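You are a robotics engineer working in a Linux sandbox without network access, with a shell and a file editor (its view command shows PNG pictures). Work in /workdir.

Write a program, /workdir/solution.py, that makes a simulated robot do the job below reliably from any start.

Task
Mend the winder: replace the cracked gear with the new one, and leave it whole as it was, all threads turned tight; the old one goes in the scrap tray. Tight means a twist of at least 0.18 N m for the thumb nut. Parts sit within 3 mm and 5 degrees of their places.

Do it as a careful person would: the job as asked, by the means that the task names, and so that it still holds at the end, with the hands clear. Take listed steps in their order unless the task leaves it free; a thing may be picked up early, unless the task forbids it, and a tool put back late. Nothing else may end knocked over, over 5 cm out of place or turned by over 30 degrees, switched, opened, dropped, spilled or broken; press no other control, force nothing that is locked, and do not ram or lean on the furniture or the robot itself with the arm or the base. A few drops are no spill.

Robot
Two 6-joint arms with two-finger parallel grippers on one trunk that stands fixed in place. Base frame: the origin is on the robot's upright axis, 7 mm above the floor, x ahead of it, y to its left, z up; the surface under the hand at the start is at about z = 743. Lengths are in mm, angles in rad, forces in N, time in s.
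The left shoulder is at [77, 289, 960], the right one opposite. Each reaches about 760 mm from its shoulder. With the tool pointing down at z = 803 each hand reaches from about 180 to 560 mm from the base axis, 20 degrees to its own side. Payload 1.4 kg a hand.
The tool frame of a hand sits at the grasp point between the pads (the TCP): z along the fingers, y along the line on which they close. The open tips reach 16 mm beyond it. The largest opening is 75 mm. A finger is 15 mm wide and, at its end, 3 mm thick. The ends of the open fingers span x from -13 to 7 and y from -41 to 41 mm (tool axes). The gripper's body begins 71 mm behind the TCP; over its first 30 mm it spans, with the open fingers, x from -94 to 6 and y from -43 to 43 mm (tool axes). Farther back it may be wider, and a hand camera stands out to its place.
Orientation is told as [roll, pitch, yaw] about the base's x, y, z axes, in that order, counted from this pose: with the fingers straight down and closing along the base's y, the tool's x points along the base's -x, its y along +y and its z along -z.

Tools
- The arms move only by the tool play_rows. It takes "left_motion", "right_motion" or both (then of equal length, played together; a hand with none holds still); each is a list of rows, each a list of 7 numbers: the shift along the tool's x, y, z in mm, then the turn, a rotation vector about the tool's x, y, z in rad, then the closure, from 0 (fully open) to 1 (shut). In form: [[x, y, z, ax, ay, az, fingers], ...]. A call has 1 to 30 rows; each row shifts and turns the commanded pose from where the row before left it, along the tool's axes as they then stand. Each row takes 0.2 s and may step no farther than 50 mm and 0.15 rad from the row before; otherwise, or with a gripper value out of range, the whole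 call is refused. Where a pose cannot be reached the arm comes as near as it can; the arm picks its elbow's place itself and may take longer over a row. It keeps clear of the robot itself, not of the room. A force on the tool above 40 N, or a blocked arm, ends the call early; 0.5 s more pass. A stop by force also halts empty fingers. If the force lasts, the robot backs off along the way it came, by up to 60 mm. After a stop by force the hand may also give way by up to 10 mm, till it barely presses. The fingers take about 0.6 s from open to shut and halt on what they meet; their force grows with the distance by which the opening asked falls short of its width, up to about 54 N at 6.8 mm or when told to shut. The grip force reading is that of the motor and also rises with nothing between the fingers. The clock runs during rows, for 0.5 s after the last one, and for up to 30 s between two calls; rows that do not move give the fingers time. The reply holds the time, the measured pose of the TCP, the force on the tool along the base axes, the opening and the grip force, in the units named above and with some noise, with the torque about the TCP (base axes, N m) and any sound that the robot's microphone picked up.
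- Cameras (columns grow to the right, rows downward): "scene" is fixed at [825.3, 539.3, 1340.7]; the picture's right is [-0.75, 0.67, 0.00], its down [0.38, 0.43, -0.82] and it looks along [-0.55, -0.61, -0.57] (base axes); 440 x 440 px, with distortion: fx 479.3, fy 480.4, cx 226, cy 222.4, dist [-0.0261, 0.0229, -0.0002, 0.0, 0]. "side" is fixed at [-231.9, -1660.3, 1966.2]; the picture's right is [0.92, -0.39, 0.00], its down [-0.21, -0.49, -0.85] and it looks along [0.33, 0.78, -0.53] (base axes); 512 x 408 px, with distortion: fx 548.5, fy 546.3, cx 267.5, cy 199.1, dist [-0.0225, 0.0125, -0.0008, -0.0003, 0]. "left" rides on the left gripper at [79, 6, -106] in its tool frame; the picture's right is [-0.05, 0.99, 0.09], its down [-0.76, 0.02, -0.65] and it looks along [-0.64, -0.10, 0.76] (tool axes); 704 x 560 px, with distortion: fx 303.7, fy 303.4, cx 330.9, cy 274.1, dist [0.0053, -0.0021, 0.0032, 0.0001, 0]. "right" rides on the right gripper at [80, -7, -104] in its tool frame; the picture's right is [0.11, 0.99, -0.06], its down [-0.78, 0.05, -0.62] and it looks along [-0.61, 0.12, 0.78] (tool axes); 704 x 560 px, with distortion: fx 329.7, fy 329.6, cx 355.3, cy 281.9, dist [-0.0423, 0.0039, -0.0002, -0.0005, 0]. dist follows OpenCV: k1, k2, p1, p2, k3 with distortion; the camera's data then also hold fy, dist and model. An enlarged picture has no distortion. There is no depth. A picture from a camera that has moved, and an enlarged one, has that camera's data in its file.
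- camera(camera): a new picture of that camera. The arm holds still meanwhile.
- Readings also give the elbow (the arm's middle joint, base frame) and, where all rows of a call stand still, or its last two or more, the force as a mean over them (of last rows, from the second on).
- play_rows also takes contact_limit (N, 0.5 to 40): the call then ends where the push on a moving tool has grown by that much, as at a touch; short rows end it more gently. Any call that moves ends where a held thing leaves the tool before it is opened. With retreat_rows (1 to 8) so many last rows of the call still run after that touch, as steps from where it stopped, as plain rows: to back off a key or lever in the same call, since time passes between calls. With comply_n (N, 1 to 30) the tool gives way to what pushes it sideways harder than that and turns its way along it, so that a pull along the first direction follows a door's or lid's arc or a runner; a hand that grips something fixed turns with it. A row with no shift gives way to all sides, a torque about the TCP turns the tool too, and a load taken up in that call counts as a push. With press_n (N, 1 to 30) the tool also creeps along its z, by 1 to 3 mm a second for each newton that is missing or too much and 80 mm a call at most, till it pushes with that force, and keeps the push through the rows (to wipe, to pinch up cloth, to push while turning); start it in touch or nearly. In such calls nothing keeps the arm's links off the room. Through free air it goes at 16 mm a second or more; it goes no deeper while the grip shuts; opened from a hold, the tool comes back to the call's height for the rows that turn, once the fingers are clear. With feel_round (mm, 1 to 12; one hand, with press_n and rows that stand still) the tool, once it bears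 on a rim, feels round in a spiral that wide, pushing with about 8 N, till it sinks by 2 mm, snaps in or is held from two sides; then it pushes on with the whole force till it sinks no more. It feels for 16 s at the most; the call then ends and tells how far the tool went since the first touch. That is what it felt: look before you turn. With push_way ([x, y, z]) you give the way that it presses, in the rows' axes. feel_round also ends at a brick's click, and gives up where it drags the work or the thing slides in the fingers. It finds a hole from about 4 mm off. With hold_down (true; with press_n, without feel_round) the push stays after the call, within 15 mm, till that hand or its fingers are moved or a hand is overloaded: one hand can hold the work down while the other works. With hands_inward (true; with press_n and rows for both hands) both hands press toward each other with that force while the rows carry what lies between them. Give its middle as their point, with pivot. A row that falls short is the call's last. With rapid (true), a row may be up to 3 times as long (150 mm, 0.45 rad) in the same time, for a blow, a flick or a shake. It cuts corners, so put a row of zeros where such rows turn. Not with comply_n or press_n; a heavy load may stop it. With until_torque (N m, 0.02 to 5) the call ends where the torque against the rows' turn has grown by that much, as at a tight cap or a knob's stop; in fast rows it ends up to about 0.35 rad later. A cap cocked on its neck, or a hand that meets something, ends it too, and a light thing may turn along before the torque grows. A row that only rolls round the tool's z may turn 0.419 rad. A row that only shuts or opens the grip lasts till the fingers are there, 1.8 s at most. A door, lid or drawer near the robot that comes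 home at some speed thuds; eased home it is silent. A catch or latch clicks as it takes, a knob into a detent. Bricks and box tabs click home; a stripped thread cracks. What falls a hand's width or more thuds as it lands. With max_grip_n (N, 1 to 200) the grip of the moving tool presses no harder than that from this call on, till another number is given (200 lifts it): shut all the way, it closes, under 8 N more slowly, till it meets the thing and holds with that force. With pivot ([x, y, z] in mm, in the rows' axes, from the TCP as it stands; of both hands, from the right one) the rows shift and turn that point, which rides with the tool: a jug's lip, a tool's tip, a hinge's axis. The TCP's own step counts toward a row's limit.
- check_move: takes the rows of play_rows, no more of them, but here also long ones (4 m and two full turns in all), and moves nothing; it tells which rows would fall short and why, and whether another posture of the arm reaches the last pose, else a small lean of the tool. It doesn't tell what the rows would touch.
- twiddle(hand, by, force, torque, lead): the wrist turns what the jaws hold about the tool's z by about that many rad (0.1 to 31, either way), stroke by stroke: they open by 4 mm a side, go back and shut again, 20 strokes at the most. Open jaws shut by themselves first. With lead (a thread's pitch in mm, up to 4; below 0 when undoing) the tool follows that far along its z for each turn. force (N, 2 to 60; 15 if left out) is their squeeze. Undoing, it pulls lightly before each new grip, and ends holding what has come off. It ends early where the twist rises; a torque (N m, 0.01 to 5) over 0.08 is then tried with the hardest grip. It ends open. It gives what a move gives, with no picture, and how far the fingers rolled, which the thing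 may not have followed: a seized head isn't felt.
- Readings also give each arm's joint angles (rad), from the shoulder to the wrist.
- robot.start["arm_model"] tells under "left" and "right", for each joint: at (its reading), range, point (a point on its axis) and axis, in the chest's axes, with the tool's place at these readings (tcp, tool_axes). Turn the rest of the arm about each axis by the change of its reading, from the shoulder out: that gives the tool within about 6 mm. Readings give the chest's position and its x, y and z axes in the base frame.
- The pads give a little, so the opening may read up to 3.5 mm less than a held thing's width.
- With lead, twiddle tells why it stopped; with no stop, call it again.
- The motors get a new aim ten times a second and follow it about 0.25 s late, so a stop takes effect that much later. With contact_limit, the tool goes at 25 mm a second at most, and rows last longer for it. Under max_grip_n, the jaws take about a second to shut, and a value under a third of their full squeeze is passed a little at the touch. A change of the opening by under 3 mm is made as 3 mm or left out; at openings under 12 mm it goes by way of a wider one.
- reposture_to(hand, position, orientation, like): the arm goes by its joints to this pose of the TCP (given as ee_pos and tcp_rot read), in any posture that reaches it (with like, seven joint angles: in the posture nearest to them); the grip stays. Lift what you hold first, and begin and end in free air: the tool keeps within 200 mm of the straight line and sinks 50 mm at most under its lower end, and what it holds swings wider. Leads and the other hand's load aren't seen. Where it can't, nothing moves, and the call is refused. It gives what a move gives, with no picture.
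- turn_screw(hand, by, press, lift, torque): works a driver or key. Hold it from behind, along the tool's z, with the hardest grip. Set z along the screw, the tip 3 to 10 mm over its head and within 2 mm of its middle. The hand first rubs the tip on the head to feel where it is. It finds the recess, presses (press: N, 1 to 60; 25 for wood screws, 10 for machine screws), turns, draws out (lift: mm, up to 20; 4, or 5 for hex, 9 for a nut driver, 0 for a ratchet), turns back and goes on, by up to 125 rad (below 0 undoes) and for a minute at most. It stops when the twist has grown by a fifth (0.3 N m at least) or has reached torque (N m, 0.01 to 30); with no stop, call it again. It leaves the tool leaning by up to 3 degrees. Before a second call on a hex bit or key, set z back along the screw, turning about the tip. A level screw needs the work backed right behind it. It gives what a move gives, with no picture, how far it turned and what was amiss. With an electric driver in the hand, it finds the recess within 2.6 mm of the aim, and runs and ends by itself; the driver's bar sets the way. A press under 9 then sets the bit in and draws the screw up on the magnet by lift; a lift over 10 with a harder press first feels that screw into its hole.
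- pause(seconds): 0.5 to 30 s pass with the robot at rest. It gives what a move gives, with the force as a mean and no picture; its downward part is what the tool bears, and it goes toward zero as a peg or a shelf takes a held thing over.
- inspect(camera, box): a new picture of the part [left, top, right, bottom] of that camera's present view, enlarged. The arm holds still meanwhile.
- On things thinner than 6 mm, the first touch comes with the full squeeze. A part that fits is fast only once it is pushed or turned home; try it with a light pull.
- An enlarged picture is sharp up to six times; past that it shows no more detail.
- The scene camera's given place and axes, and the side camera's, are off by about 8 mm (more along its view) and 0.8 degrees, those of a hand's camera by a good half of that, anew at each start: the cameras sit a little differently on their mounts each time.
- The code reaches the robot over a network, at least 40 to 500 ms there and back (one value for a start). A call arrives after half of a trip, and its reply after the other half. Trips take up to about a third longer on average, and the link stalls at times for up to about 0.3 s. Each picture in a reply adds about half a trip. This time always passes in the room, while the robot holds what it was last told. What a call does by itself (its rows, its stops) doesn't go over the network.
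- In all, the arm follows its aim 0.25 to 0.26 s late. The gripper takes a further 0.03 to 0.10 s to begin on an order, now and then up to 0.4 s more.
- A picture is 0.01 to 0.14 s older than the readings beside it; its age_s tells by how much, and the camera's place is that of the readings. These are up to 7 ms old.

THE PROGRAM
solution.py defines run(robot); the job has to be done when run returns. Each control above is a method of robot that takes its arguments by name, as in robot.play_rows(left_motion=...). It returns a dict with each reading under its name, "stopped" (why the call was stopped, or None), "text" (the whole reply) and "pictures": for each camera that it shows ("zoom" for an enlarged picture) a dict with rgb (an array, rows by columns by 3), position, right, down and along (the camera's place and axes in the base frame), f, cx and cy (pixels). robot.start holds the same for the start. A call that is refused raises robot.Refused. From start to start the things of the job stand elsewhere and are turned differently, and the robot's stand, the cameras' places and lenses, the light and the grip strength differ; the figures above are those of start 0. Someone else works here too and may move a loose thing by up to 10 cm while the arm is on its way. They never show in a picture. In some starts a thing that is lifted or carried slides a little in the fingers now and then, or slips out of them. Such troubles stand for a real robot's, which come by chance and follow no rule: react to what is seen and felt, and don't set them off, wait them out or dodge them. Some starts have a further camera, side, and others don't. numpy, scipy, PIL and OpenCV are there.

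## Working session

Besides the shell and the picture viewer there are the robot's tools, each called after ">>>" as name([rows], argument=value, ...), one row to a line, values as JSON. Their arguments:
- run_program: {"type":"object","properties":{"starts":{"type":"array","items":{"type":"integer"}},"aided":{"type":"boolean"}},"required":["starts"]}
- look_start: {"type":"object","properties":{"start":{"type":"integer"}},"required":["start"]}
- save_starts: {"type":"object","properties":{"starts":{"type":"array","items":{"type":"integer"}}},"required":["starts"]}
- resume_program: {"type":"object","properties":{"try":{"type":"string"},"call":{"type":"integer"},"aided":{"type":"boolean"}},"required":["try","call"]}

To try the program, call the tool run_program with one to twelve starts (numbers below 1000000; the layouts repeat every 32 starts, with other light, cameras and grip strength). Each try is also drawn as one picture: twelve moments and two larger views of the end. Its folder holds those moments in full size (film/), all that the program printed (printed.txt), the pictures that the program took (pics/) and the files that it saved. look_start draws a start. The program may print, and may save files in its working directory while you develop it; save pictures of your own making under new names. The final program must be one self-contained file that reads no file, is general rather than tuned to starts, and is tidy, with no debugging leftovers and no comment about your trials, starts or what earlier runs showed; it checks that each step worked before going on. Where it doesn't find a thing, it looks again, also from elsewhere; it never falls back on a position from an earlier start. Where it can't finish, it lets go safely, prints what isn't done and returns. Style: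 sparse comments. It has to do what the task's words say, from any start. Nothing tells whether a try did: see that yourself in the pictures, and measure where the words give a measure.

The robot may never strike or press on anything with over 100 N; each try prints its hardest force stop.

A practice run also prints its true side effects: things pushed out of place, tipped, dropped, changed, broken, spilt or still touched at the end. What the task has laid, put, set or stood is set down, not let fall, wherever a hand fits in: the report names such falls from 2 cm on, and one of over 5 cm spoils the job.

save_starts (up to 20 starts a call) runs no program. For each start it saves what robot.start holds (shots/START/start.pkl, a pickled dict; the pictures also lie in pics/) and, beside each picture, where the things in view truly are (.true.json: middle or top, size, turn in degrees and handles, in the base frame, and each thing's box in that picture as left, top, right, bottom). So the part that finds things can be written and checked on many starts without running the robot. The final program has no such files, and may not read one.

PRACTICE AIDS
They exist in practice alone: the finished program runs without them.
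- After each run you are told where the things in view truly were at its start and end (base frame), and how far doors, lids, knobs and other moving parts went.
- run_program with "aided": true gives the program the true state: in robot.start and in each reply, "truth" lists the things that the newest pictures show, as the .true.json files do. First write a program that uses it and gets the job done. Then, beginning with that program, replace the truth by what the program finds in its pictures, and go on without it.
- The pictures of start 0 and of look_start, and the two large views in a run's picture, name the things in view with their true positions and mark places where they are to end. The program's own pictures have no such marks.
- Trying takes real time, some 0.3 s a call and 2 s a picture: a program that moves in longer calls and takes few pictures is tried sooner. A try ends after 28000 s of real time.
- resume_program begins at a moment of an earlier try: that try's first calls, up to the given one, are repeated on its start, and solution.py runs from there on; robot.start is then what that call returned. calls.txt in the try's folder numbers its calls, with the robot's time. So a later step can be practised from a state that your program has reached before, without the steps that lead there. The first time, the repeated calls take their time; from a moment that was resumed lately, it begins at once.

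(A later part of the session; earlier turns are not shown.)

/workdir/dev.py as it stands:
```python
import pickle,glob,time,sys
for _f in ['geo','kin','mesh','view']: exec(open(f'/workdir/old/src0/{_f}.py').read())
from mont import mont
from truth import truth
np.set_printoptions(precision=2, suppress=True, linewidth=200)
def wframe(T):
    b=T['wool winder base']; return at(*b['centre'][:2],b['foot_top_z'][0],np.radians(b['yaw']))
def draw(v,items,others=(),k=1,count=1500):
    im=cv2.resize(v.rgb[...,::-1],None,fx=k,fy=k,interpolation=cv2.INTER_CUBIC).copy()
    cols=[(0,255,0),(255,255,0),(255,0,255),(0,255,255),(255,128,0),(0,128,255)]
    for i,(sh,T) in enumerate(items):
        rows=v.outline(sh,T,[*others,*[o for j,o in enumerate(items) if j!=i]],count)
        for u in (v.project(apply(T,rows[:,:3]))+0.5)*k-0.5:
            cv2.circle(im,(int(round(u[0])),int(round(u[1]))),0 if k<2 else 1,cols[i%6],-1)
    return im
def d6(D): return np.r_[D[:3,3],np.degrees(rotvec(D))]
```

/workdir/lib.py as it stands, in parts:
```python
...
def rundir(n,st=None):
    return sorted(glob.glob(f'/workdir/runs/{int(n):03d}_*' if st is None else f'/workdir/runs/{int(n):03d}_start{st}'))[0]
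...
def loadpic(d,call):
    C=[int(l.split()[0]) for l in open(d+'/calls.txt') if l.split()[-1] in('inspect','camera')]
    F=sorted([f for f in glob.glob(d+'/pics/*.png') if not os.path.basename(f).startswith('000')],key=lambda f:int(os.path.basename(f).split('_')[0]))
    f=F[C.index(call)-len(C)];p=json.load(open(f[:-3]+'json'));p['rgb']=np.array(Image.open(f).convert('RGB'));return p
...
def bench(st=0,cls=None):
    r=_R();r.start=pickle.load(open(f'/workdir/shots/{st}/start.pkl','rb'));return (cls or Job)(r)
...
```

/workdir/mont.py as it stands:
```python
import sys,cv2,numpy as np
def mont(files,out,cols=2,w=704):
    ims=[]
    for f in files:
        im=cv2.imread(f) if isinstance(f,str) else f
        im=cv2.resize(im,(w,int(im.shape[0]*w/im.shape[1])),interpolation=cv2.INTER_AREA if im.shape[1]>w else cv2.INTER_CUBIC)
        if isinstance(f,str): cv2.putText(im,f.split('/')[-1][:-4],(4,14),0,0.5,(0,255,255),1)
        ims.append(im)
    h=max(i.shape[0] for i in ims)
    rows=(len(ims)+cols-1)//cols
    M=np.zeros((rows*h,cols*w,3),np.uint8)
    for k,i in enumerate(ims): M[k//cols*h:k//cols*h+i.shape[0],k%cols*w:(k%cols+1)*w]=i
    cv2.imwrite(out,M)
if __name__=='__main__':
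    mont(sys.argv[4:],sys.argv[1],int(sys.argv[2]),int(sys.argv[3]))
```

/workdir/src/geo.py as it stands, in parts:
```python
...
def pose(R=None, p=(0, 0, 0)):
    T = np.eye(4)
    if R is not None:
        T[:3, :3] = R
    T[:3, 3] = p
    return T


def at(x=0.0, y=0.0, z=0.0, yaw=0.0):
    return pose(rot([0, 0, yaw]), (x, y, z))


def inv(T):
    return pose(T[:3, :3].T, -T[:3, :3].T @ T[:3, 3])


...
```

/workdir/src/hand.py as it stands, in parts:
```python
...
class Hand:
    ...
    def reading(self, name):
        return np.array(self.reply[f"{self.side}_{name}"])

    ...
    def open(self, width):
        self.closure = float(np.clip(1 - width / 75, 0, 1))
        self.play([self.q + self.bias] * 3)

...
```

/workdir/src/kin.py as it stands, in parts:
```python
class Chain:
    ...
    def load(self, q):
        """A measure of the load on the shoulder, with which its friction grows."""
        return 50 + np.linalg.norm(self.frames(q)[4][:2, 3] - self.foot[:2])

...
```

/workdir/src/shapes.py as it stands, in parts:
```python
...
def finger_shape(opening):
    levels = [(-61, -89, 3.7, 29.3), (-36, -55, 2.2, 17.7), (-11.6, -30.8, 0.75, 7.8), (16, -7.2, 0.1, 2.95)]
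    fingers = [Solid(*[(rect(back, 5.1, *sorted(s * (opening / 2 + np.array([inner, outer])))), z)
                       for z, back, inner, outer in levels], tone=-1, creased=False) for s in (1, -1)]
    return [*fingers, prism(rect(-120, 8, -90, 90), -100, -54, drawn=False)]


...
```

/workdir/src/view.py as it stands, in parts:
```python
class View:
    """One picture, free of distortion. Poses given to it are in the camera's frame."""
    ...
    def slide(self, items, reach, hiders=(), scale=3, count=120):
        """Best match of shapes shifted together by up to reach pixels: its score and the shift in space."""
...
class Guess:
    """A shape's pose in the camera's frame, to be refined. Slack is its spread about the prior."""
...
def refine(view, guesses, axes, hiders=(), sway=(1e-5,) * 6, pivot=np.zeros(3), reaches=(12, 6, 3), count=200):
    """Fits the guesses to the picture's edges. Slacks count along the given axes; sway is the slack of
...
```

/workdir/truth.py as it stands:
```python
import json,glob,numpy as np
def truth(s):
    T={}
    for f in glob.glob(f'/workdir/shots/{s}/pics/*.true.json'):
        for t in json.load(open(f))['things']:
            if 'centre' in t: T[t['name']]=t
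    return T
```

```bash
cd /workdir && cat > /tmp/cm.py <<'E'
exec(open('/workdir/lib.py').read())
B=bench(1041);h=B.hands[1]
v=View(loadpic(rundir(46,1041),5))
told=inv(h.told_mount)
print(h.told_mount)
ims=[]
for w in (37,38,39):
  shape=finger_shape(w)
  for z in (-12,-6,0,6,12):
    T=at(z=z)@told
    s,S=v.slide([(shape,T)],90)
    g=Guess(shape,S@T,[5,5,7,.004,.004,.004],told)
    refine(v,[g],np.eye(3))
    print(w,z,round(s,2),round(g.score,2),d6(g.pose@inv(told)))
    if w==38: ims.append(draw(v,[(shape,g.pose)]))
ims.append(draw(v,[(finger_shape(38),told)]))
cv2.imwrite('/tmp/m.png',np.vstack([np.hstack(ims[:3]),np.hstack(ims[3:])]))
E
./py /tmp/cm.py; grep -h -i "mount" runs/045_*/printed.txt runs/044_*/printed.txt | head -50; cat src/dev.py | head -90
```

```text
[[   0.05   -0.75   -0.66   78.12]
 [   1.      0.05    0.02  -12.76]
 [   0.02   -0.66    0.75 -101.79]
 [   0.      0.      0.      1.  ]]
37 -12 0.17 0.39 [  4.84  -0.48 -11.59   0.22  -0.08  -0.04]
37 -6 0.17 0.36 [ 4.61 -2.39 -0.94  0.1  -0.06 -0.07]
37 0 0.15 0.41 [  4.7   -0.   -13.93   0.25  -0.01  -0.05]
37 6 0.15 0.36 [ 4.56 -2.42 -0.99  0.07 -0.04 -0.08]
37 12 0.15 0.33 [ 4.43 -2.61 -0.22  0.03  0.01 -0.1 ]
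38 -12 0.17 0.4 [  5.23  -0.71 -10.63   0.14  -0.04  -0.05]
38 -6 0.16 0.36 [ 5.12 -1.61 -5.55  0.08 -0.03 -0.03]
38 0 0.16 0.37 [ 4.94 -2.87  2.23  0.08 -0.03 -0.09]
38 6 0.15 0.36 [ 4.95 -2.87  2.27  0.09 -0.03 -0.1 ]
38 12 0.15 0.35 [ 5.08 -1.69 -4.89  0.09 -0.02 -0.03]
39 -12 0.16 0.39 [ 5.76 -1.21 -7.63  0.14 -0.06 -0.06]
39 -6 0.17 0.38 [ 5.81 -1.24 -7.5   0.15 -0.08 -0.08]
39 0 0.15 0.36 [ 5.29 -3.29  5.18  0.07  0.01 -0.11]
39 6 0.15 0.35 [ 5.32 -3.34  5.33  0.06 -0.   -0.12]
39 12 0.14 0.36 [ 5.26 -3.34  5.37  0.06  0.02 -0.12]


import pickle, time, os
np.set_printoptions(precision=2, suppress=True, linewidth=200)
DEG = np.array([1, 1, 1, 57.3, 57.3, 57.3])
LOG = open('log.txt', 'w')
ST = dict(call=0, truth={}, t0=time.time())
def log(*a): print(' '.join(' '.join(map(str, (f"[{ST['call']}]", *a))).split()).replace('[ ', '['), file=LOG, flush=True)
def d6(D): return np.r_[D[:3, 3], np.degrees(rotvec(D))]
NAMES = {'winder': 'wool winder base', 'bridge': 'gear bridge', 'cone': 'winding cone'}
class Spy:
    def __init__(s, r):
        s.r = r; s.start = r.start; s.Refused = r.Refused; s.note(r.start)
    def note(s, rep):
        for t in rep.get('truth') or []:
            if 'centre' in t: ST['truth'][t['name']] = dict(t, call=ST['call'])
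    def __getattr__(s, name):
        def f(**k):
            ST['call'] += 1
            rep = getattr(s.r, name)(**k); s.note(rep); ST['t'] = rep.get('t', ST.get('t'))
            for p in (rep.get('pictures') or {}).values(): ST['pic'] = p
            extra = [l for l in rep['text'].split('\n') if l and not l.startswith(('t:', 'left_', 'right_', 'chest', 'left joints allow', 'right joints allow'))]
            if any('left the tool' in l for l in extra): log('SLIP', ST['t'])
            if extra and name not in ('inspect', 'camera'): log('   TEXT', name, extra)
            return rep
        return f
def true_pose(name):
    t = ST['truth'][NAMES.get(name, name)]
    return at(*t['centre'][:2], t['foot_top_z'][0], np.radians(t['yaw']))
def rel_str(job, thing, old=False):
    P = inv(job.base.pose) @ thing.pose
    s = f"{P[:3, 3].round(1)} y{np.degrees(yaw_of(P)):.1f} t{np.degrees(tilt_of(P)):.1f}"
    t = ST['truth'].get(NAMES.get(thing.name, thing.name))
    if t and (old or t['call'] == ST['call']) and 'wool winder base' in ST['truth']:
        Q = inv(true_pose('winder')) @ true_pose(thing.name) @ at(y=-97 * (thing.name == 'leaflet')) if thing is not job.base else true_pose('winder')
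        s += f" TRUE {Q[:3, 3].round().astype(int)} y{np.degrees(yaw_of(Q)):.0f} t{t['tilt']}"
    return s
def pstr(T): return f"{T[:3, 3].round(1)} yaw {np.degrees(yaw_of(T)):.1f} tilt {np.degrees(tilt_of(T)):.1f}"
def snap(job, hand, tag=''):
    with open('snaps.pkl', 'ab') as f:
        pickle.dump(dict(call=ST['call'], tag=tag, side=hand.side, camera=hand.camera, mount=hand.mount, width=float(hand.reading('width')),
                         q=hand.q, errors=hand.errors, cov=hand.cov, held=hand.held and hand.held.name, grip=hand.grip,
                         poses={t.name: t.pose for t in job.known()}, seated=[t.name for t in job.known() if t.seated],
                         flags={t.name: (t.lost, t.askew, t.fallen) for t in job.things}, truth={k: v for k, v in ST['truth'].items()}), f)
def wrap_method(cls, name, after):
    old = getattr(cls, name)
    def f(self, *a, **k):
        r = old(self, *a, **k); after(self, r, *a, **k); return r
    setattr(cls, name, f)
def _look(self, r, hand, thing, *a, **k):
    snap(self, hand, thing.name)
    log('LOOK', hand.side, thing.name, r, ST.pop('w', ''), ST.pop('m', ''), rel_str(self, thing))
wrap_method(Sight, 'look', _look)
def _mw(self, r, hand, view, point, doubt):
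    c = hand.camera
    ST['w'] = f"W {r[0]:.2f} {(gap(c @ inv(r[1]) @ inv(c) @ pose(p=point), pose(p=point)) * DEG).round(1)}"
wrap_method(Sight, 'match_winder', _mw)
def _m(self, r, hand, view, thing, starts, *a, **k): ST['m'] = f"M {r[0]:.2f} {(gap(r[1], starts[0]) * DEG).round(1)}"
wrap_method(Sight, 'match', _m)
def _r(self, r, hand, thing, place): snap(self, hand, 'rec ' + thing.name); log('REC', thing.name, r, apply(inv(self.base.pose), place).round(), ST.pop('m', '')[:6], round(time.time() - ST['t0']))
wrap_method(Search, 'recognise', _r)
def checkpoint(job, tag):
    st = dict(call=ST['call'], truth=ST['truth'], extra={k: v for k, v in job.__dict__.items() if isinstance(v, (np.ndarray, float, int))},
              hands=[{k: (v.name if k == 'held' and v else v) for k, v in h.__dict__.items() if k not in ('robot', 'reply', 'chain', 'lens', 'other')} for h in job.hands],
              chains=[h.chain.__dict__ for h in job.hands], lens=[dict(f=h.lens.f, cx=h.lens.c[0], cy=h.lens.c[1], right=[1, 0, 0], down=[0, 1, 0], along=[0, 0, 1], position=[0, 0, 0]) for h in job.hands],
              things={t.name: (t.pose, t.seated, t.lost, t.askew, t.fallen) for t in job.things})
    pickle.dump(st, open(f"ck_{ST['call']}.pkl", 'wb')); log('CHECKPOINT', tag, round(time.time() - ST['t0']), ST.get('t'))
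def resume(robot):
    import base64, zlib
    st = pickle.loads(zlib.decompress(base64.b64decode(STATE))); ST['call'], ST['truth'] = st['call'], st['truth']
    def init(self, robot, side):
        i = side == 'right'; self.__dict__.update(st['hands'][i]); self.robot, self.reply = robot, robot.start
        self.chain = Chain.__new__(Chain); self.chain.__dict__.update(st['chains'][i]); self.lens = View(dict(st['lens'][i], rgb=np.zeros((560, 704, 3))))
    Hand.__init__ = init
    job = Job(Spy(robot)); job.__dict__.update(st['extra'])
    rep = job.robot.pause(seconds=0.5)
    for t in job.things:
        t.pose, t.seated, t.lost, t.askew, t.fallen = (*st['things'][t.name], False, False)[:5]
        for h in job.hands:
            h.reply = rep
            if h.held == t.name: h.held = t
    return job
```

View /tmp/m.png

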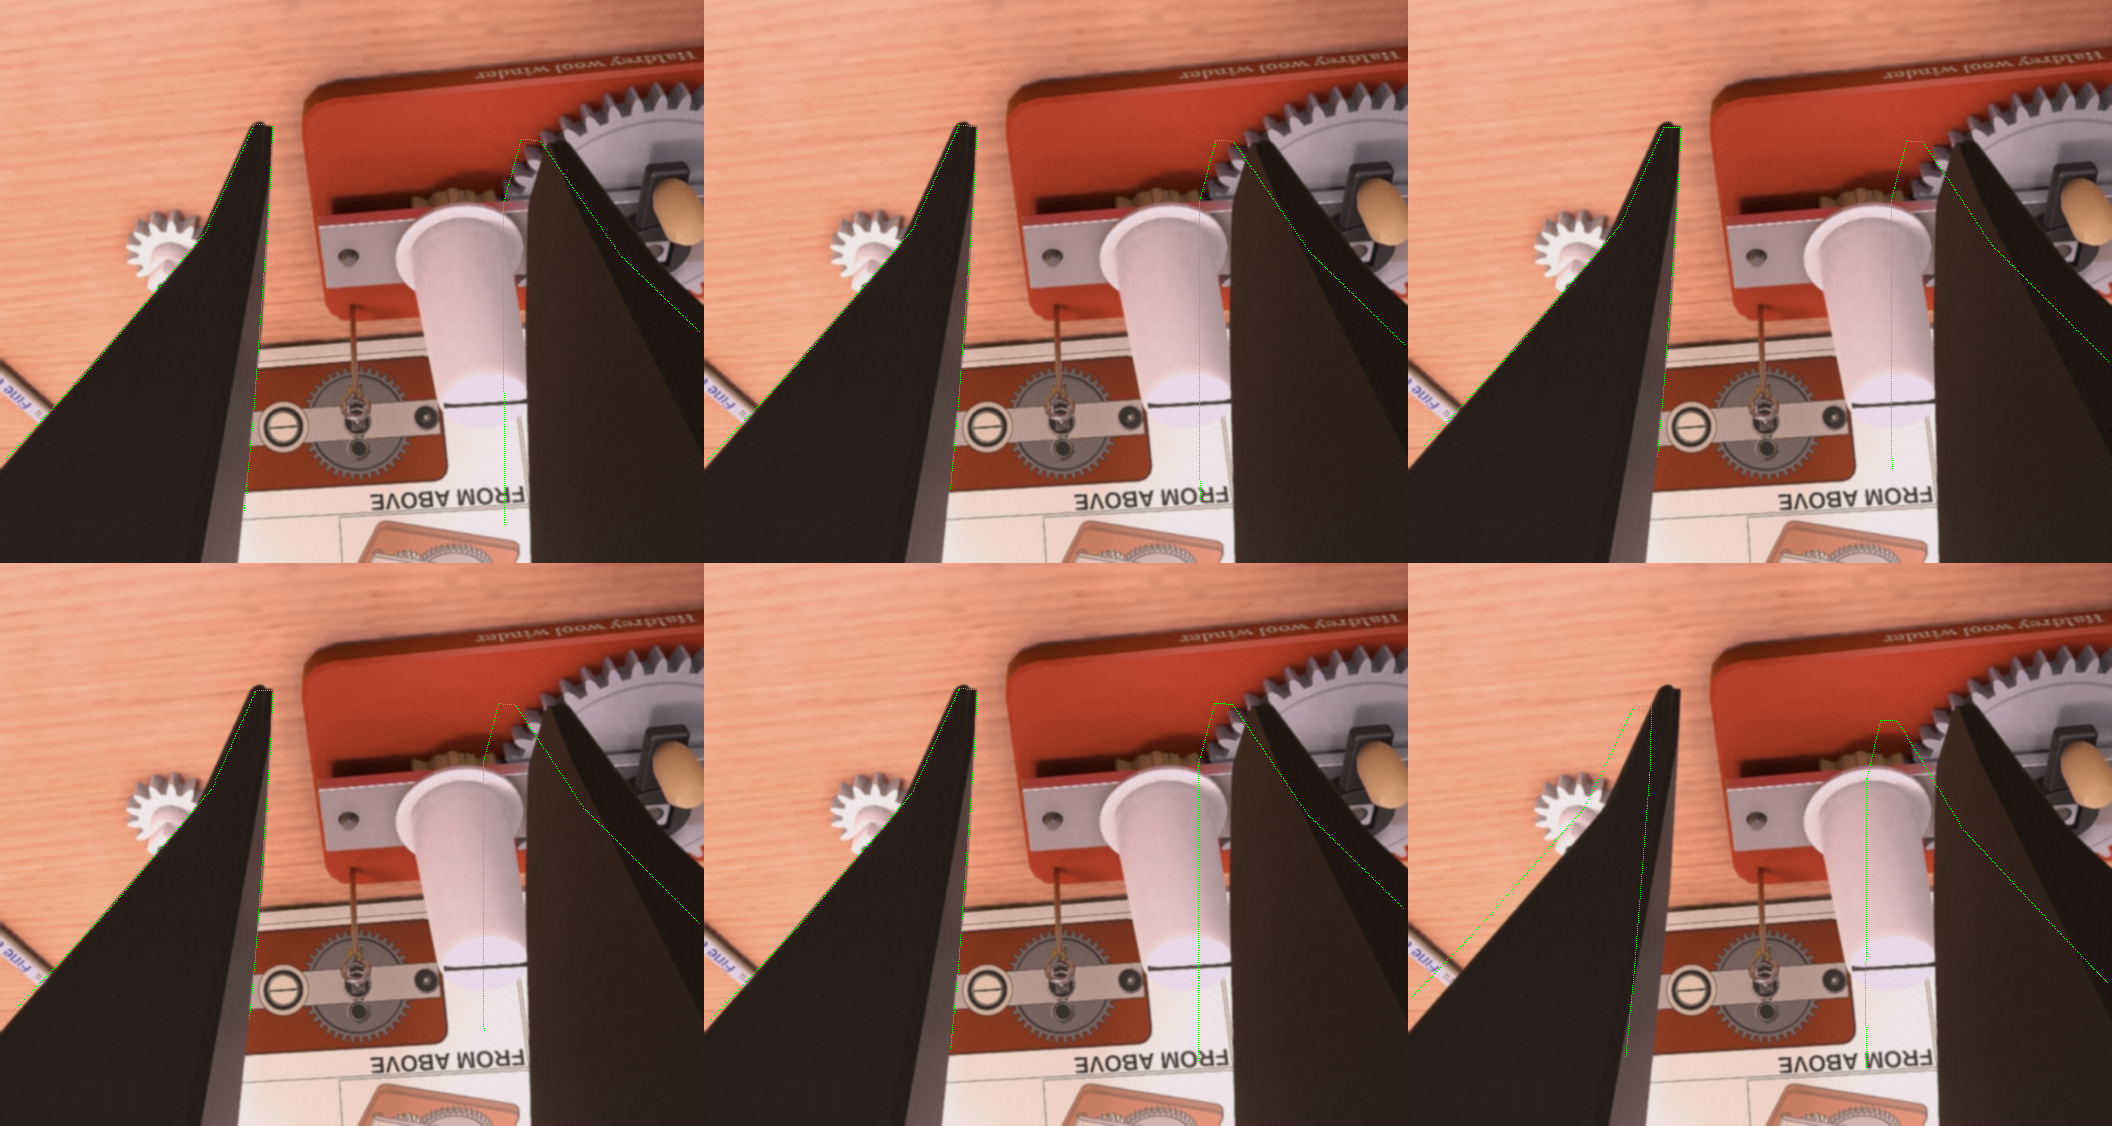

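```bash
cd /workdir && cat > /tmp/cm.py <<'E'
exec(open('/workdir/lib.py').read())
B=bench(1041);h=B.hands[1]
told=inv(h.told_mount)
v=h.lens
shape=finger_shape(float(h.reading('width')))
print('start',h.reading('width'))
for z in (-30,-24,-18,-12,-6,0,6,12):
    T=at(z=z)@told
    s,S=v.slide([(shape,T)],45)
    g=Guess(shape,S@T,[5,5,7,.004,.004,.004],told)
    refine(v,[g],np.eye(3))
    print(z,round(s,2),round(g.score,2),d6(g.pose@inv(told)))
v=View(loadpic(rundir(46,1041),5))
for w in (38,40,42,44,46):
  shape=finger_shape(w);R=[]
  for z in (-30,-24,-18,-12,-6,0,6,12):
    T=at(z=z)@told
    s,S=v.slide([(shape,T)],90)
    g=Guess(shape,S@T,[5,5,7,.004,.004,.004],told)
    refine(v,[g],np.eye(3))
    R.append((round(g.score,2),w,z,round(s,2),d6(g.pose@inv(told)).round(1).tolist()))
  print(max(R))
E
./py /tmp/cm.py
```

```text
start 75.0
-30 0.17 0.84 [  5.31   0.75 -23.19  -0.2   -0.03  -0.05]
-24 0.21 0.82 [  5.3    0.74 -23.18  -0.21  -0.03  -0.04]
-18 0.17 0.81 [  5.31   0.72 -23.18  -0.21  -0.03  -0.04]
-12 0.19 0.46 [  3.49  -0.56 -13.29   0.09  -0.02  -0.05]
-6 0.19 0.43 [ 2.89 -1.2  -9.86  0.11 -0.02 -0.08]
0 0.17 0.4 [ 1.13 -3.05  0.46  0.09 -0.02 -0.06]
6 0.18 0.39 [ 1.26 -3.01 -0.15  0.07 -0.03 -0.08]
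12 0.18 0.4 [ 1.18 -3.03  0.12  0.08 -0.02 -0.08]
(0.79, 38, -24, 0.23, [5.4, 0.7, -22.8, -0.2, -0.0, 0.1])
(0.76, 40, -12, 0.16, [6.5, 0.5, -16.9, 0.2, -0.1, 0.0])
(0.67, 42, -12, 0.21, [7.8, -0.2, -10.6, 0.5, -0.3, 0.1])
(0.57, 44, 0, 0.16, [8.8, -2.0, -3.3, 0.1, -0.3, -0.1])
(0.55, 46, 6, 0.17, [9.8, -3.2, 3.6, 0.2, -0.4, -0.2])
```

```bash
cd /workdir && cat > /tmp/cm.py <<'E'
exec(open('/workdir/lib.py').read())
D={}
for d in sorted(glob.glob('runs/0*_start*')):
    F=sorted(glob.glob(d+'/ck_*.pkl'))
    if not F or int(d[5:8])<15: continue
    try: c=pickle.load(open(F[0],'rb'))
    except Exception: continue
    for h in c['hands']:
        if 'told_mount' in h: D[d.split('start')[1],h['side']]=d6(inv(h['mount'])@h['told_mount'])
A=np.array(list(D.values()));print(len(A),A.mean(0),A.std(0),A.min(0),A.max(0))
print(np.sort(A[:,2]).round()[[*range(8),*range(-8,0)]])
print(sorted(D,key=lambda k:-abs(D[k][2]))[:6])
E
./py /tmp/cm.py; ls shots | tr '\n' ' '; sed -n 1,120p src/search.py
```

```text
350 [ 0.65 -1.62  0.18 -0.28 -0.02 -0.01] [2.94 2.67 5.5  0.17 0.18 0.23] [ -8.    -9.2  -14.89  -0.85  -0.52  -0.64] [ 8.79  6.39 15.33  0.37  0.55  0.65]
[-15. -14. -13. -13. -12. -11. -11. -11.  11.  11.  11.  12.  13.  13.  14.  15.]
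[('230', 'right'), ('1012', 'right'), ('332', 'right'), ('13', 'left'), ('4', 'right'), ('261', 'right')]
0 1 10 1041 11 12 13 14 15 16 17 18 19 2 20 21 3 4 5 6 7 8 9 

def grid(xs, ys):
    return [at(x, y) for x in xs for y in ys]


def spun(poses, step, span=2 * np.pi):
    return [T @ at(yaw=a) for T in poses for a in np.linspace(0, span, int(np.ceil(span / step)), endpoint=False)]


def attitudes(count=130):
    return [at(yaw=2.4 * k) @ pose(rot([0, np.arccos(1 - (2 * k + 1) / count), 0])) for k in range(count)]


def ground(view, P):
    """Log colours at these points of the camera's frame, and which of them are in sight."""
    uv = view.project(P).astype(np.float32)
    free = cv2.remap(view.free, uv[..., 0], uv[..., 1], cv2.INTER_LINEAR)
    return np.log(view.colours(uv) + 20), (free > 0.99) & (P[..., 2] > 50)


def clutter(view, eye, table):
    """Which cells of the table are in sight, and on which something seems to lie."""
    colours, seen = ground(view, apply(eye, Terrain.points(table)))
    contrast = cv2.morphologyEx(colours, cv2.MORPH_GRADIENT, np.ones((3, 3))).max(2)
    return seen, cv2.morphologyEx((seen & (contrast > 0.16)).astype(np.uint8), cv2.MORPH_CLOSE, np.ones((9, 9))) > 0


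def viewpoint(hand, point, height=200, back=130, turn=0.0, reach=500):
    x, y, _ = point - hand.chain.foot
    swing, out = np.arctan2(y, x), np.clip(np.hypot(x, y) - back, 210, reach)
    T = tool(apply(at(*hand.chain.foot[:2], point[2] + height, swing), (out, 0, 0)), swing + turn, 0.05)
    return at(x=max(0, -clearance(T))) @ T


def framing(camera, point, radius):
    """Under 1 if a disc about the point is near and wholly in the picture."""
    P = apply(inv(camera), point + np.c_[circle(radius, n=8), np.zeros(8)])
    return max(np.max(np.abs(P[:, :2]) / P[:, 2:].clip(1) / (1.0, 0.8)), P[:, 2].mean() / 380)


class Search(Planner):
    """Finds the winder, the free table, and things that aren't where they were."""

    def stand_over(self, hand, T):
        self.rest(hand.other)
        self.travel(hand, T, True)

    def get_sight(self, hand, point, radius):
        """Gets a disc into the picture; near the robot's body it has to be seen from the side."""
        if framing(hand.camera, point, radius) > 1:
            back = max(30, 1.9 * radius - 120)
            sides = [viewpoint(hand, point - (0, way * back, 0), back + 120, 0, 1.3 * way) for way in (1, -1)]
            poses = [viewpoint(hand, point, back + 120, back)]
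            poses += [T for T in sides if strain(hand, at(x=12) @ T, 0) < np.inf]
            self.stand_over(hand, min(poses, key=lambda T: max(1.1, framing(T @ hand.mount, point, radius))))

    def lookouts(self, *points):
        for stand in ((150, 20, 0), (190, 120, 0.7), (190, 120, -0.7), (170, -50, 0)):
            for rank in range(2):
                for point in points:
                    hands = [h for h in self.hands if h.held] or self.hands
                    for hand in sorted(hands, key=lambda h: np.linalg.norm(point - h.chain.foot))[rank:rank + 1]:
                        if rank == 0 or np.linalg.norm((point - hand.chain.foot)[:2]) < 600:
                            self.stand_over(hand, viewpoint(hand, point, *stand))
                            yield hand

    def spot_winder(self, hand):
        view, was = hand.picture(), self.base.pose
        view.blank(self.hiders(hand, *[t for t in self.things if t is not hand.held]))
        places = [at(z=self.table) @ T for T in grid(range(280, 660, 110), range(-390, 400, 130))]
        for T in self.scan(hand, view, winder_sketch(), spun(places, 0.14), 75, 2, keep=8):
            self.move_winder(T)
            score, shift, *_ = self.match_winder(hand, view, self.base.middle, np.r_[[20] * 3, [0.05] * 3])
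            T = hand.camera @ shift @ inv(hand.camera) @ T
            if was is None:
                T = nudge(T, np.r_[0, 0, 0, np.cross(T[:3, 2], (0, 0, 1))], apply(hand.pose, hand.chain.wrist))
            self.move_winder(at(*T[:2, 3], (T if was is None else was)[2, 3], yaw_of(T)))
            if score > FAIR and self.look(hand, self.base):
                return True
        self.move_winder(was)
        return False

    def square_up(self, hand, thing):
        """Finds how a part is turned about its axis, by a gear's square, the cone's slit or the crank's ends."""
        count, play = {self.cone: (25, 0.1), self.crank: (100, 0.05), self.wheel: (20, 0.005)}.get(thing, (7, 0.005))
        view, eye = hand.picture(thing.middle, min(thing.radius, 60)), inv(hand.camera)
        slack = [0.5, 0.5, 0.5, 0.005, 0.005, play]
        guesses = [Guess(thing.shape[2:], eye @ thing.pose @ at(yaw=turn), slack, about=(0, 0, 28))
                   for turn in wrap(np.arange(count) * thing.period / count, thing.period)]
        for guess in guesses:
            refine(view, [guess], eye[:3, :3], self.hiders(hand, thing), reaches=(8, 4))
        best = max(guesses, key=lambda g: g.score)
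        log("square", np.array([g.score for g in guesses]))
        if best.score > GOOD:
            thing.pose = thing.pose @ at(yaw=yaw_of(inv(eye @ thing.pose) @ best.pose))

    def spot_in_hand(self, hand):
        """Finds a part that has tipped or slid far in the fingers. Tells whether it was seen."""
        def slid(down, turn):
            return nudge(at(z=-down) @ thing.pose, np.r_[0, 0, 0, turn * hand.pose[:3, 1]], pad)

        thing, pad = hand.held, apply(hand.pose, (0, 0, 10))
        view = hand.picture(thing.middle - (0, 0, 10), thing.radius + 35)
        groups = [[slid(down, 0.12 * k) for down in np.arange(0, thing.high[2] / 2, 7) for k in range(-6, 7)]]
        groups += [[slid(0, 0.05 * k)] for k in range(-12, 13) if thing.large]
        score, T = self.best_match(hand, view, thing, groups, 15, 0.3)
        log("IN HAND", score, gap(T, thing.pose) * DEG)
        seen = score > FAIR and np.linalg.norm(apply(T @ inv(thing.pose), pad) - pad) < 60
        if seen:
            thing.pose, hand.grip = T, inv(hand.pose) @ T
        return seen

    def ways_to_lie(self, thing, place):
        """Groups of poses that the thing may have about this place."""
        span = {self.old: np.pi / 7, self.new: np.pi / 7, self.nut: 0.1}.get(thing, thing.period)
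        wide = (-45, 0, 45) if thing.large else (0,)
        on_winder = thing.askew and np.all(np.abs(apply(inv(self.base.pose), place)[:2]) < (170, 120))
        places = [at(*place[:2], self.table) @ T for T in grid(wide, wide)]
        yield spun([at(z=z) @ T for T in places for z in ((0, 20, 40) if on_winder else (0,))], 0.14, span)
```

```bash
cd /workdir && cat src/job.py
```

```text
PITCH = 1.25
GRIP = 40
TIGHT = 0.18


class Job(Search):
    def watch(self, hand, thing):
        point = apply(thing.pose, (0, 0, min(thing.high[2] / 2, 25)))
        if self.look(hand, thing, point) or self.look(hand, thing, point, 2 * thing.radius + 30, 20):
            return
        if thing is not hand.held:
            raise Mishap(f"the {thing.name} isn't seen", None if thing.seated else thing)
        if self.spot_in_hand(hand):
            raise Mishap(f"the {thing.name} slid in the fingers")

    def reach_for(self, hand, thing, grasp, *onward):
        def hover():
            self.rest(hand.other)
            hand.closure = 1 - thing.jaws.opening / 75
            self.travel(hand, thing.pose @ grasp, True)

        hover()
        self.take_stock(thing.middle, *onward)
        hover()
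        self.travel(hand, thing.pose @ grasp)
        self.close_in(hand, thing, grasp)

    def close_in(self, hand, thing, grasp, slack=1.5):
        planned, learnt = thing.pose, (hand.friction, hand.bias)
        for k in range(6):
            self.watch(hand, thing)
            if np.linalg.norm(gap(thing.pose, planned)[:2]) > 9:
                raise Mishap(f"the {thing.name} isn't quite where it was")
            miss = gap(hand.pose, thing.pose @ grasp)
            log("reach miss", miss * DEG)
            if max(np.linalg.norm(miss[:2]), abs(miss[2])) < slack + 0.15 * k * k:
                return
            hand.settle(thing.pose @ grasp, max(miss[2], 12), learn=True)
        hand.friction, hand.bias = learnt
        hand.balked.append(thing.pose @ grasp)
        raise Mishap(f"the fingers don't get round the {thing.name}")

    def grasp(self, hand, thing, force):
        if not -5 < hand.shut(force) - thing.jaws.width < 4:
            hand.open(thing.jaws.opening)
            hand.balked.append(hand.pose)
            raise Mishap(f"the fingers missed the {thing.name}")

    def take(self, hand, thing):
        hand.held, hand.grip, thing.seated = thing, inv(hand.pose) @ thing.pose, False

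    def lift(self, hand, height):
        thing, start, goal = hand.held, hand.pose, at(z=height) @ hand.pose
        may_jam = thing is self.bridge and not thing.askew and thing.pose[2, 3] > self.table + 25
        for pull in (0, 4, 10, 18, 26):
            hand.glide(goal, 4, pull=pull)
            log("lift", pull, gap(goal, hand.pose) * DEG)
            if may_jam and not (self.look(hand, thing) and tilt_of(thing.pose) < 0.11):
                break
            if gap(goal, hand.pose)[2] < 12:
                return
        hand.glide(start, 4)
        hand.balked.append(start)
        self.release(hand)
        raise Mishap(f"the {thing.name} doesn't come free")

    def pick(self, thing, plan):
        thing.jaws = plan.jaws
        self.reach_for(plan.hand, thing, plan.grasp, plan.goal[:3, 3])
        self.grasp(plan.hand, thing, GRIP)
        self.take(plan.hand, thing)
        self.lift(plan.hand, 18 + thing.depth * (thing.bottom(thing.pose) > self.table + 15))
        self.watch(plan.hand, thing)
        if thing is self.new and not thing.fallen:
            self.square_up(plan.hand, thing)
            self.take(plan.hand, thing)

    def release(self, hand):
        thing, hand.held = hand.held, None
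        hand.relax()
        hand.open(thing.jaws.opening)

    def set_down(self, hand, goal):
        thing = hand.held
        self.travel(hand, goal @ inv(hand.grip))
        self.watch(hand, thing)
        bare, self.bare = self.bare, self.bare & (Terrain([thing], 0, 4).grid == 0)
        for push in (5, 9):
            hand.settle(at(z=1) @ goal @ inv(hand.grip), gap(thing.pose, goal)[2], push=push)
            log("set down", gap(thing.pose, goal) * DEG)
            self.watch(hand, thing)
            if gap(thing.pose, goal)[2] < push - 1:
                break
        else:
            raise Mishap(f"something is in the way of the {thing.name}")
        self.bare = bare
        self.release(hand)
        thing.pose = at(*thing.pose[:2, 3], thing.bottom(thing.pose), yaw_of(thing.pose))
        thing.askew = thing.fallen = False
        if tilt_of(goal) > thing.steady:
            thing.pose, thing.askew, thing.fallen = goal, True, True
        self.travel(hand, hand.pose)
        self.watch(hand, thing)
        if thing is self.cone and not thing.fallen:
            self.square_up(hand, thing)

    def scrap(self, hand, goal):
        was = self.tray.pose
        self.travel(hand, at(z=90) @ goal @ inv(hand.grip))
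        if not self.look(hand, self.tray, reach=20):
            self.find(self.tray)
        shift = gap(self.tray.pose, was)[:3]
        if np.linalg.norm(shift) > 30:
            raise Mishap("the scrap tray has been moved")
        self.set_down(hand, at(*shift) @ goal)

    def seat_near(self, thing, T):
        if thing is self.nut:
            return at(*(self.base.pose @ thing.seat)[:3, 3], yaw_of(T))
        return min(self.seats(thing), key=lambda seat: abs(yaw_of(inv(seat) @ T)))

    def line_up(self, hand, goal, height):
        """Comes down to this height over the seat until the held part arrives true. Returns the tool's aim."""
        thing, free = hand.held, height > hand.held.depth
        for k in range(6 if free else 3):
            target = at(z=height) @ self.seat_near(thing, goal)
            hand.settle(target @ inv(hand.grip), 12 if free else 3, learn=free)
            self.watch(hand, thing)
            target = at(z=height) @ self.seat_near(thing, goal)
            miss = gap(thing.pose, target)
            log("line up", miss * DEG, (hand.friction * 1e3).round(), (hand.bias * 1e3).round())
            if np.linalg.norm(miss * (1, 1, 0.2, 20, 20, max(thing.high[0], 20) * bool(thing.period))) < 0.8 + 0.1 * k:
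                break
        return target @ inv(hand.grip)

    def started(self, hand, goal):
        thing = hand.held
        hand.loosen(thing.middle, 0.3, 0.002)
        self.watch(hand, thing)
        miss = gap(thing.pose, self.seat_near(thing, goal))
        log("START ON", thing.name, miss * DEG, hand.reading("ft_force"))
        sunk, aside = (0.3, 1.6) if thing is self.nut else (3, 2)
        return miss[2] < thing.depth - sunk and np.linalg.norm(miss[:2]) < aside

    def start_on(self, hand, goal):
        """Gets the held part started on its shaft, feeling round for it if it lands beside."""
        thing = hand.held
        for _ in range(3):
            self.travel(hand, self.seat_near(thing, goal) @ inv(hand.grip))
            self.watch(hand, thing)
            aim = self.line_up(hand, goal, thing.depth + 3)
            hand.settle(aim, 12, min(14, thing.depth + 2))
            if self.started(hand, goal):
                return
            hand.feel_round(at(z=-4) @ aim, 9, 3)
            if self.started(hand, goal):
                return
        raise Mishap(f"the {thing.name} doesn't go on")

    def push_home(self, hand, goal):
        thing = hand.held
        for push, turn in ((0, 0), (2, 0.04), (2, -0.04), (4, 0.1), (4, -0.1), (15, 0)):
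            seat = self.seat_near(thing, goal)
            if turn:
                turn *= 0.2 if thing is self.bridge else 1
                hand.feel_round(seat @ at(z=gap(thing.pose, seat)[2] - 2, yaw=turn) @ inv(hand.grip), 7, push)
            hand.glide(seat @ at(z=-5, yaw=turn) @ inv(hand.grip), 3, pull=-push)
            hand.loosen(thing.middle, 0.3 + push / 4, 0.002 + push / 400)
            self.watch(hand, thing)
            log("push home", push, turn, gap(thing.pose, seat) * DEG, hand.reading("ft_force"))
            if gap(thing.pose, seat)[2] < 1.5:
                return
        self.lift(hand, thing.depth + 18 - gap(thing.pose, seat)[2])
        raise Mishap(f"the {thing.name} doesn't go home")

    def turn(self, hand, thing, angle, pace=0.13, pitch=PITCH, **how):
        """Takes the hand round a part's shaft, along the thread. Tells whether it went all the way."""
        start, axis = hand.pose, apply(self.base.pose, thing.seat[:3, 3])
        step = np.array([0, 0, pitch / (2 * np.pi), 0, 0, 1])
        angles = np.linspace(0, angle, int(abs(angle) / pace) + 2)[1:]
        done = hand.follow([nudge(start, a * step, axis) for a in angles], **how)
        log("turn", round(angle, 2), done, gap(hand.pose, start)[:3], round(yaw_of(hand.pose @ inv(start)), 3), hand.reading("ft_torque"), hand.reading("ft_force"))
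        hand.loosen(axis, 0.3, 0.003)
        return done

    def reset_gears(self, hand):
        """Turns the gears back, by the cone, to how they stood; a little beyond it takes up the square's play."""
        back = wrap(yaw_of(inv(self.cone.pose) @ self.base.pose), np.pi / 2)
        if abs(back) > 0.04:
            for angle in (back + 0.04 * np.sign(back), -0.04 * np.sign(back)):
                self.turn(hand, self.cone, angle, 0.02, 0)
                self.watch(hand, self.cone)

    def fit(self, hand, goal):
        thing = hand.held
        self.start_on(hand, goal)
        if thing is self.new:
            self.line_up(hand, goal, 13)
        self.push_home(hand, goal)
        if thing is self.cone:
            self.reset_gears(hand)
        self.release(hand)
        self.travel(hand, hand.pose)
        thing.pose, thing.askew = self.seat_near(thing, goal), False
        seen = self.look(hand, thing) or self.look(hand, thing, radius=2 * thing.radius + 30)
        seat = self.seat_near(thing, goal)
        miss = gap(thing.pose, seat)
        log("FITTED", thing.name, miss * DEG)
        if not seen or miss[2] > 2.2 or np.linalg.norm(miss[:3]) > 4:
            thing.askew = True
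            raise Mishap(f"the {thing.name} doesn't sit right", None if seen else thing)
        thing.pose, thing.seated = at(*seat[:3, 3], yaw_of(thing.pose)), True

    def move(self, thing, plan):
        if plan.hand.held is not thing:
            self.pick(thing, plan)
        self.set_down(plan.hand, plan.goal)

    def parking(self, thing):
        """A plan to stand the thing on the table; what is held already may be let go at a slight tilt."""
        tilts = [(0, 0), *circle(0.25, n=8)] if self.holder(thing) else [(0, 0)]
        return next((p for tilt in tilts for p in self.spots(thing, stance=pose(rot([*tilt, 0])))), None)

    def park(self, thing):
        for _ in range(5):
            plan = self.parking(thing)
            if plan:
                return self.move(thing, plan)
            self.make_room(thing, [])
        raise Trouble(f"there is no room for the {thing.name}")

    def set_upright(self, thing):
        """Tips a fallen part up as far as the hand can, or else lays it so that it can."""
        for _ in range(4):
            tilt, R = tilt_of(thing.pose), thing.pose[:3, :3]
            rests = [*np.arange(0, min(tilt, thing.steady), 0.18), min(tilt, 1.95)]
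            turns = [pose(rot(unit(np.cross(R[:, 2], (0, 0, 1))) * (tilt - rest)) @ R) for rest in rests]
            plans = [p for T in turns for p in islice(self.spots(thing, stance=T), 1)]
            plan = min(plans, key=lambda p: p.cost + 8 * tilt_of(p.goal), default=None)
            log("upright", tilt, plan and (tilt_of(plan.goal), tilt_of(plan.grasp @ pose(DOWN))))
            if plan:
                self.move(thing, plan)
            else:
                self.make_room(thing, [])
            if not thing.fallen:
                return
        raise Trouble(f"the {thing.name} can't be stood up")

    def make_room(self, thing, goals):
        """Looks for more bare table, or else stands elsewhere the part that is most in the way of this one."""
        def ways(other):
            with self.without(other):
                return bool(self.in_one_go(thing, goals)), bool(self.parking(thing)), len(self.holds(thing))

        area = self.bare.sum()
        if not any(hand.held for hand in self.hands):
            self.look_round()
        if self.bare.sum() > area + 1000:
            return
        other = thing if self.holder(thing) else max([thing, *filter(self.stands, self.parts)], key=ways)
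        plan = self.parking(other)
        if not plan:
            raise Trouble(f"there is no room to move the {thing.name}")
        self.move(other, plan)

    def bring(self, thing, goals, put):
        """Takes the thing to one of the goals, by way of the table if no one grasp serves."""
        for _ in range(8):
            plan, last = self.next_leg(thing, goals)
            if not plan:
                self.make_room(thing, goals)
            elif not last:
                self.move(thing, plan)
            elif plan.hand.held is thing:
                return put(plan.hand, plan.goal)
            else:
                self.pick(thing, plan)
        raise Trouble(f"the {thing.name} doesn't get within reach of its place")

    def fetch_new(self):
        """Brings the new gear nearer if the arm needs so long a lane to it that the parts would find no room."""
        if self.stretch(self.new.middle) > 615:
            for plan in islice(self.spots(self.new, self.base.middle), 1):
                self.move(self.new, plan)

    def take_off(self, thing):
        if thing is self.nut and thing.seated:
            self.unscrew()
        if not self.stands(thing):
            self.park(thing)

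    def scrap_old(self):
        if not self.scrapped():
            self.bring(self.old, self.tray_spots(), self.scrap)
        if not self.scrapped():
            raise Mishap("the cracked gear isn't in the tray")

    def read_turn(self, thing):
        hand = next(self.lookouts(thing.middle))
        self.look(hand, self.base, thing.middle, 90)
        self.square_up(hand, thing)
        log("TURN OF", thing.name, rel_str(self, thing))
        return yaw_of(inv(self.base.pose) @ thing.pose)

    def turn_back(self, crank):
        """Turns the crank back if it has been knocked round, in as many goes as the hand needs."""
        for _ in range(6):
            back = -self.read_turn(crank)
            if abs(back) < 0.07:
                return
            plans, angle, play = self.holds(crank), 0, 0.06 * np.sign(back)
            for further in np.linspace(back / 8, back, 8):
                if not (left := self.options(crank, crank.pose @ at(yaw=further), plans)):
                    break
                plans, angle = left, further
            if not angle:
                return
            _, hand, grasp, crank.jaws, goal = plans[0]
            self.reach_for(hand, crank, grasp)
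            self.grasp(hand, crank, GRIP)
            for turn in (angle + play, -play):
                self.turn(hand, crank, turn, 0.04, 0)
            crank.pose = goal
            hand.open(crank.jaws.opening)

    def refit(self, thing, hub=None):
        if hub:
            if self.holder(thing):
                self.park(thing)
            self.read_turn(hub)
        self.bring(thing, self.seats(thing), self.fit)

    def refit_cone(self):
        """The cone goes on with the gears standing as at first; it comes off again if they turn meanwhile."""
        self.take_off(self.cone)
        self.turn_back(self.crank)
        self.refit(self.cone, self.new)
        if abs(self.read_turn(self.crank)) > 0.085:
            raise Mishap("the crank is turned out of its place")

    def nut_height(self):
        return gap(self.nut.pose, self.base.pose @ self.nut.seat)[2]

    def wind_back(self, hand, grasp, end):
        """Opens and goes back round the nut for a new stroke."""
        hand.open(46)
        if hand.adrift:
            hand.regain_aim()
        here = inv(self.nut.pose) @ hand.pose @ inv(grasp)
        if np.linalg.norm(here[:2, 3]) < 15 and here[2, 3] > -3:
            self.turn(hand, self.nut, end - yaw_of(here), 0.14, 0, pull=0.5)
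        else:
            self.travel(hand, self.nut.pose @ at(yaw=end) @ grasp)
        self.close_in(hand, self.nut, at(yaw=end) @ grasp, 2.2)

    def comes_off(self, hand):
        """Tries the held thumb nut with a light pull."""
        start, height = hand.pose, self.nut_height()
        hand.glide(at(z=13) @ start, 4)
        self.watch(hand, self.nut)
        log("pull", gap(hand.pose, start) * DEG, height, self.nut_height())
        off = self.nut_height() > height + 3
        hand.glide(at(z=26 * off) @ start, 4)
        return off

    def unscrew(self):
        nut = self.nut
        hand, grasp, low, high = self.stroke()
        log("stroke", hand.side, low, high, tilt_of(grasp @ pose(DOWN)))
        rise = PITCH * (high - low) / (2 * np.pi)
        self.reach_for(hand, nut, at(yaw=low) @ grasp)
        for risen in np.arange(rise, 14, rise):
            self.grasp(hand, nut, GRIP)
            self.turn(hand, nut, high - low)
            nut.pose = on_stud = nut.pose @ at(z=rise)
            if max(risen, self.nut_height()) > 6.5:
                self.take(hand, nut)
                try:
                    nut.seated = not self.comes_off(hand)
                except Mishap:
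                    nut.seated = self.nut_height() < 11
                if not nut.seated:
                    return self.watch(hand, nut)
                hand.held, nut.pose = None, on_stud
            self.wind_back(hand, grasp, low)
        raise Trouble("the thumb nut doesn't come off")

    def start_nut(self, hand, _):
        nut = self.nut
        _, grasp, low, high = self.stroke()
        hand.grip = inv(grasp)
        self.start_on(hand, self.base.pose @ nut.seat @ at(yaw=high))
        self.turn(hand, nut, low - high, pull=-2)
        try:
            if (not self.started(hand, nut.pose) or self.nut_height() > 7.3) and self.comes_off(hand):
                raise Mishap("the thumb nut doesn't take the thread")
        finally:
            if hand.held and self.nut_height() < 12:
                self.release(hand)

    def twist(self, hand, steps, press=0.0, limit=np.inf):
        """Turns the hand on round the stud in small steps, up to a limit of the twist. Returns the twist."""
        start, axis, twists = hand.pose, self.nut.pose[:3, 3], [0.0]
        while len(twists) <= steps and np.mean(twists[-3:]) < limit:
            goal = nudge(start, np.r_[0, 0, 0, 0, 0, -0.015 * len(twists)], axis)
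            hand.play([hand.joints(goal) + hand.lead(0, -press)] * 3)
            twists.append(hand.reading("ft_torque")[2])
        log("TWIST", np.array(twists), round(yaw_of(hand.pose @ inv(start)), 3), gap(hand.pose, start)[:3], hand.reading("ft_force"))
        return np.mean(twists[-3:])

    def tighten(self, hand):
        """Tells whether the twist, less the empty hand's, got well past the mark. The press keeps the winder still."""
        idle = max(self.twist(hand, 8), 0.05)
        self.grasp(hand, self.nut, 200)
        twist = self.twist(hand, 30, 10, idle + 1.9 * TIGHT) - idle
        hand.relax()
        hand.loosen(self.nut.middle, 1, 0.03)
        return twist > 1.4 * TIGHT

    def screw_on(self):
        nut = self.nut
        if self.holder(nut) or np.linalg.norm(gap(nut.pose, self.base.pose @ nut.seat)[:2]) > 5:
            self.bring(nut, self.seats(nut), self.start_nut)
        nut.pose, nut.seated, nut.askew = self.base.pose @ nut.seat @ at(z=self.nut_height()), True, False
        hand, grasp, low, high = self.stroke()
        self.reach_for(hand, nut, at(yaw=high) @ grasp)
        for _ in range(int(70 / (high - low)) + 3):
            self.grasp(hand, nut, 10)
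            snug = not self.turn(hand, nut, low - high, pull=-1, until_torque=0.1)
            self.wind_back(hand, grasp, np.clip(0.3, low + 0.3, high) if snug else high)
            log("NUT HEIGHT", self.nut_height())
            if snug:
                tight = self.nut_height() < 2.5 and self.tighten(hand)
                self.wind_back(hand, grasp, high)
                if tight:
                    return
        raise Trouble("the thumb nut doesn't come tight")

    def check_all(self):
        self.take_stock(self.tray.middle)
        self.scrap_old()
        for thing in (self.nut, self.bridge, self.crank, self.cone):
            eyes = chain((h for h in self.hands if self.in_sight(h, thing)), self.lookouts(self.base.middle))
            if not any(self.look(hand, thing) for hand in eyes):
                raise Trouble(f"the {thing.name} isn't seen in its place")

    def clear_hands(self):
        for hand in self.hands:
            if hand.held:
                self.park(hand.held)
            elif hand.closure == 1:
                hand.relax()
                hand.open(hand.reading("width") + 20)
        for hand in self.hands:
            self.rest(hand)

    def let_go(self):
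        """Lowers what a hand still holds until it rests on something, and opens."""
        for hand in self.hands:
            if hand.held:
                hand.glide(at(z=self.table - 5 - hand.held.pose[2, 3]) @ hand.pose, contact_limit=12)
                self.release(hand)
                hand.glide(at(z=90) @ hand.pose)

    def persist(self, step, *things):
        for tries_left in range(6, -1, -1):
            try:
                for thing in self.things:
                    if thing.lost:
                        self.find(thing)
                for thing in self.parts:
                    if thing.fallen and not (thing is self.old and self.scrapped()):
                        self.set_upright(thing)
                return step(*things)
            except (Mishap, self.robot.Refused) as mishap:
                log("MISHAP", mishap)
                if not tries_left:
                    raise Trouble(mishap) from mishap

    def steps(self):
        return [("find the winder", self.survey),
                ("fetch the new gear", self.fetch_new),
                ("take off the cone", self.take_off, self.cone),
                ("take off the crank", self.take_off, self.crank),
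                ("take off the thumb nut", self.take_off, self.nut),
                ("take off the bridge", self.take_off, self.bridge),
                ("put the cracked gear in the scrap tray", self.scrap_old),
                ("fit the new gear", self.refit, self.new),
                ("put back the bridge", self.refit, self.bridge),
                ("screw on the thumb nut", self.screw_on),
                ("put back the crank", self.refit, self.crank, self.wheel),
                ("put back the cone", self.refit_cone),
                ("check the work", self.check_all),
                ("take the hands clear", self.clear_hands)]


def run(robot):
    job = Job(robot)
    steps = job.steps()
    for k, (_, *step) in enumerate(steps):
        try:
            job.persist(*step)
        except Exception as trouble:
            print(f"Stopped because {trouble}. Not done: {', '.join(name for name, *_ in steps[k:-1])}.")
            for way_out in (job.clear_hands, job.let_go):
                with suppress(Exception):
                    way_out()
            return
    print("The winder is mended and the cracked gear lies in the scrap tray.")
```

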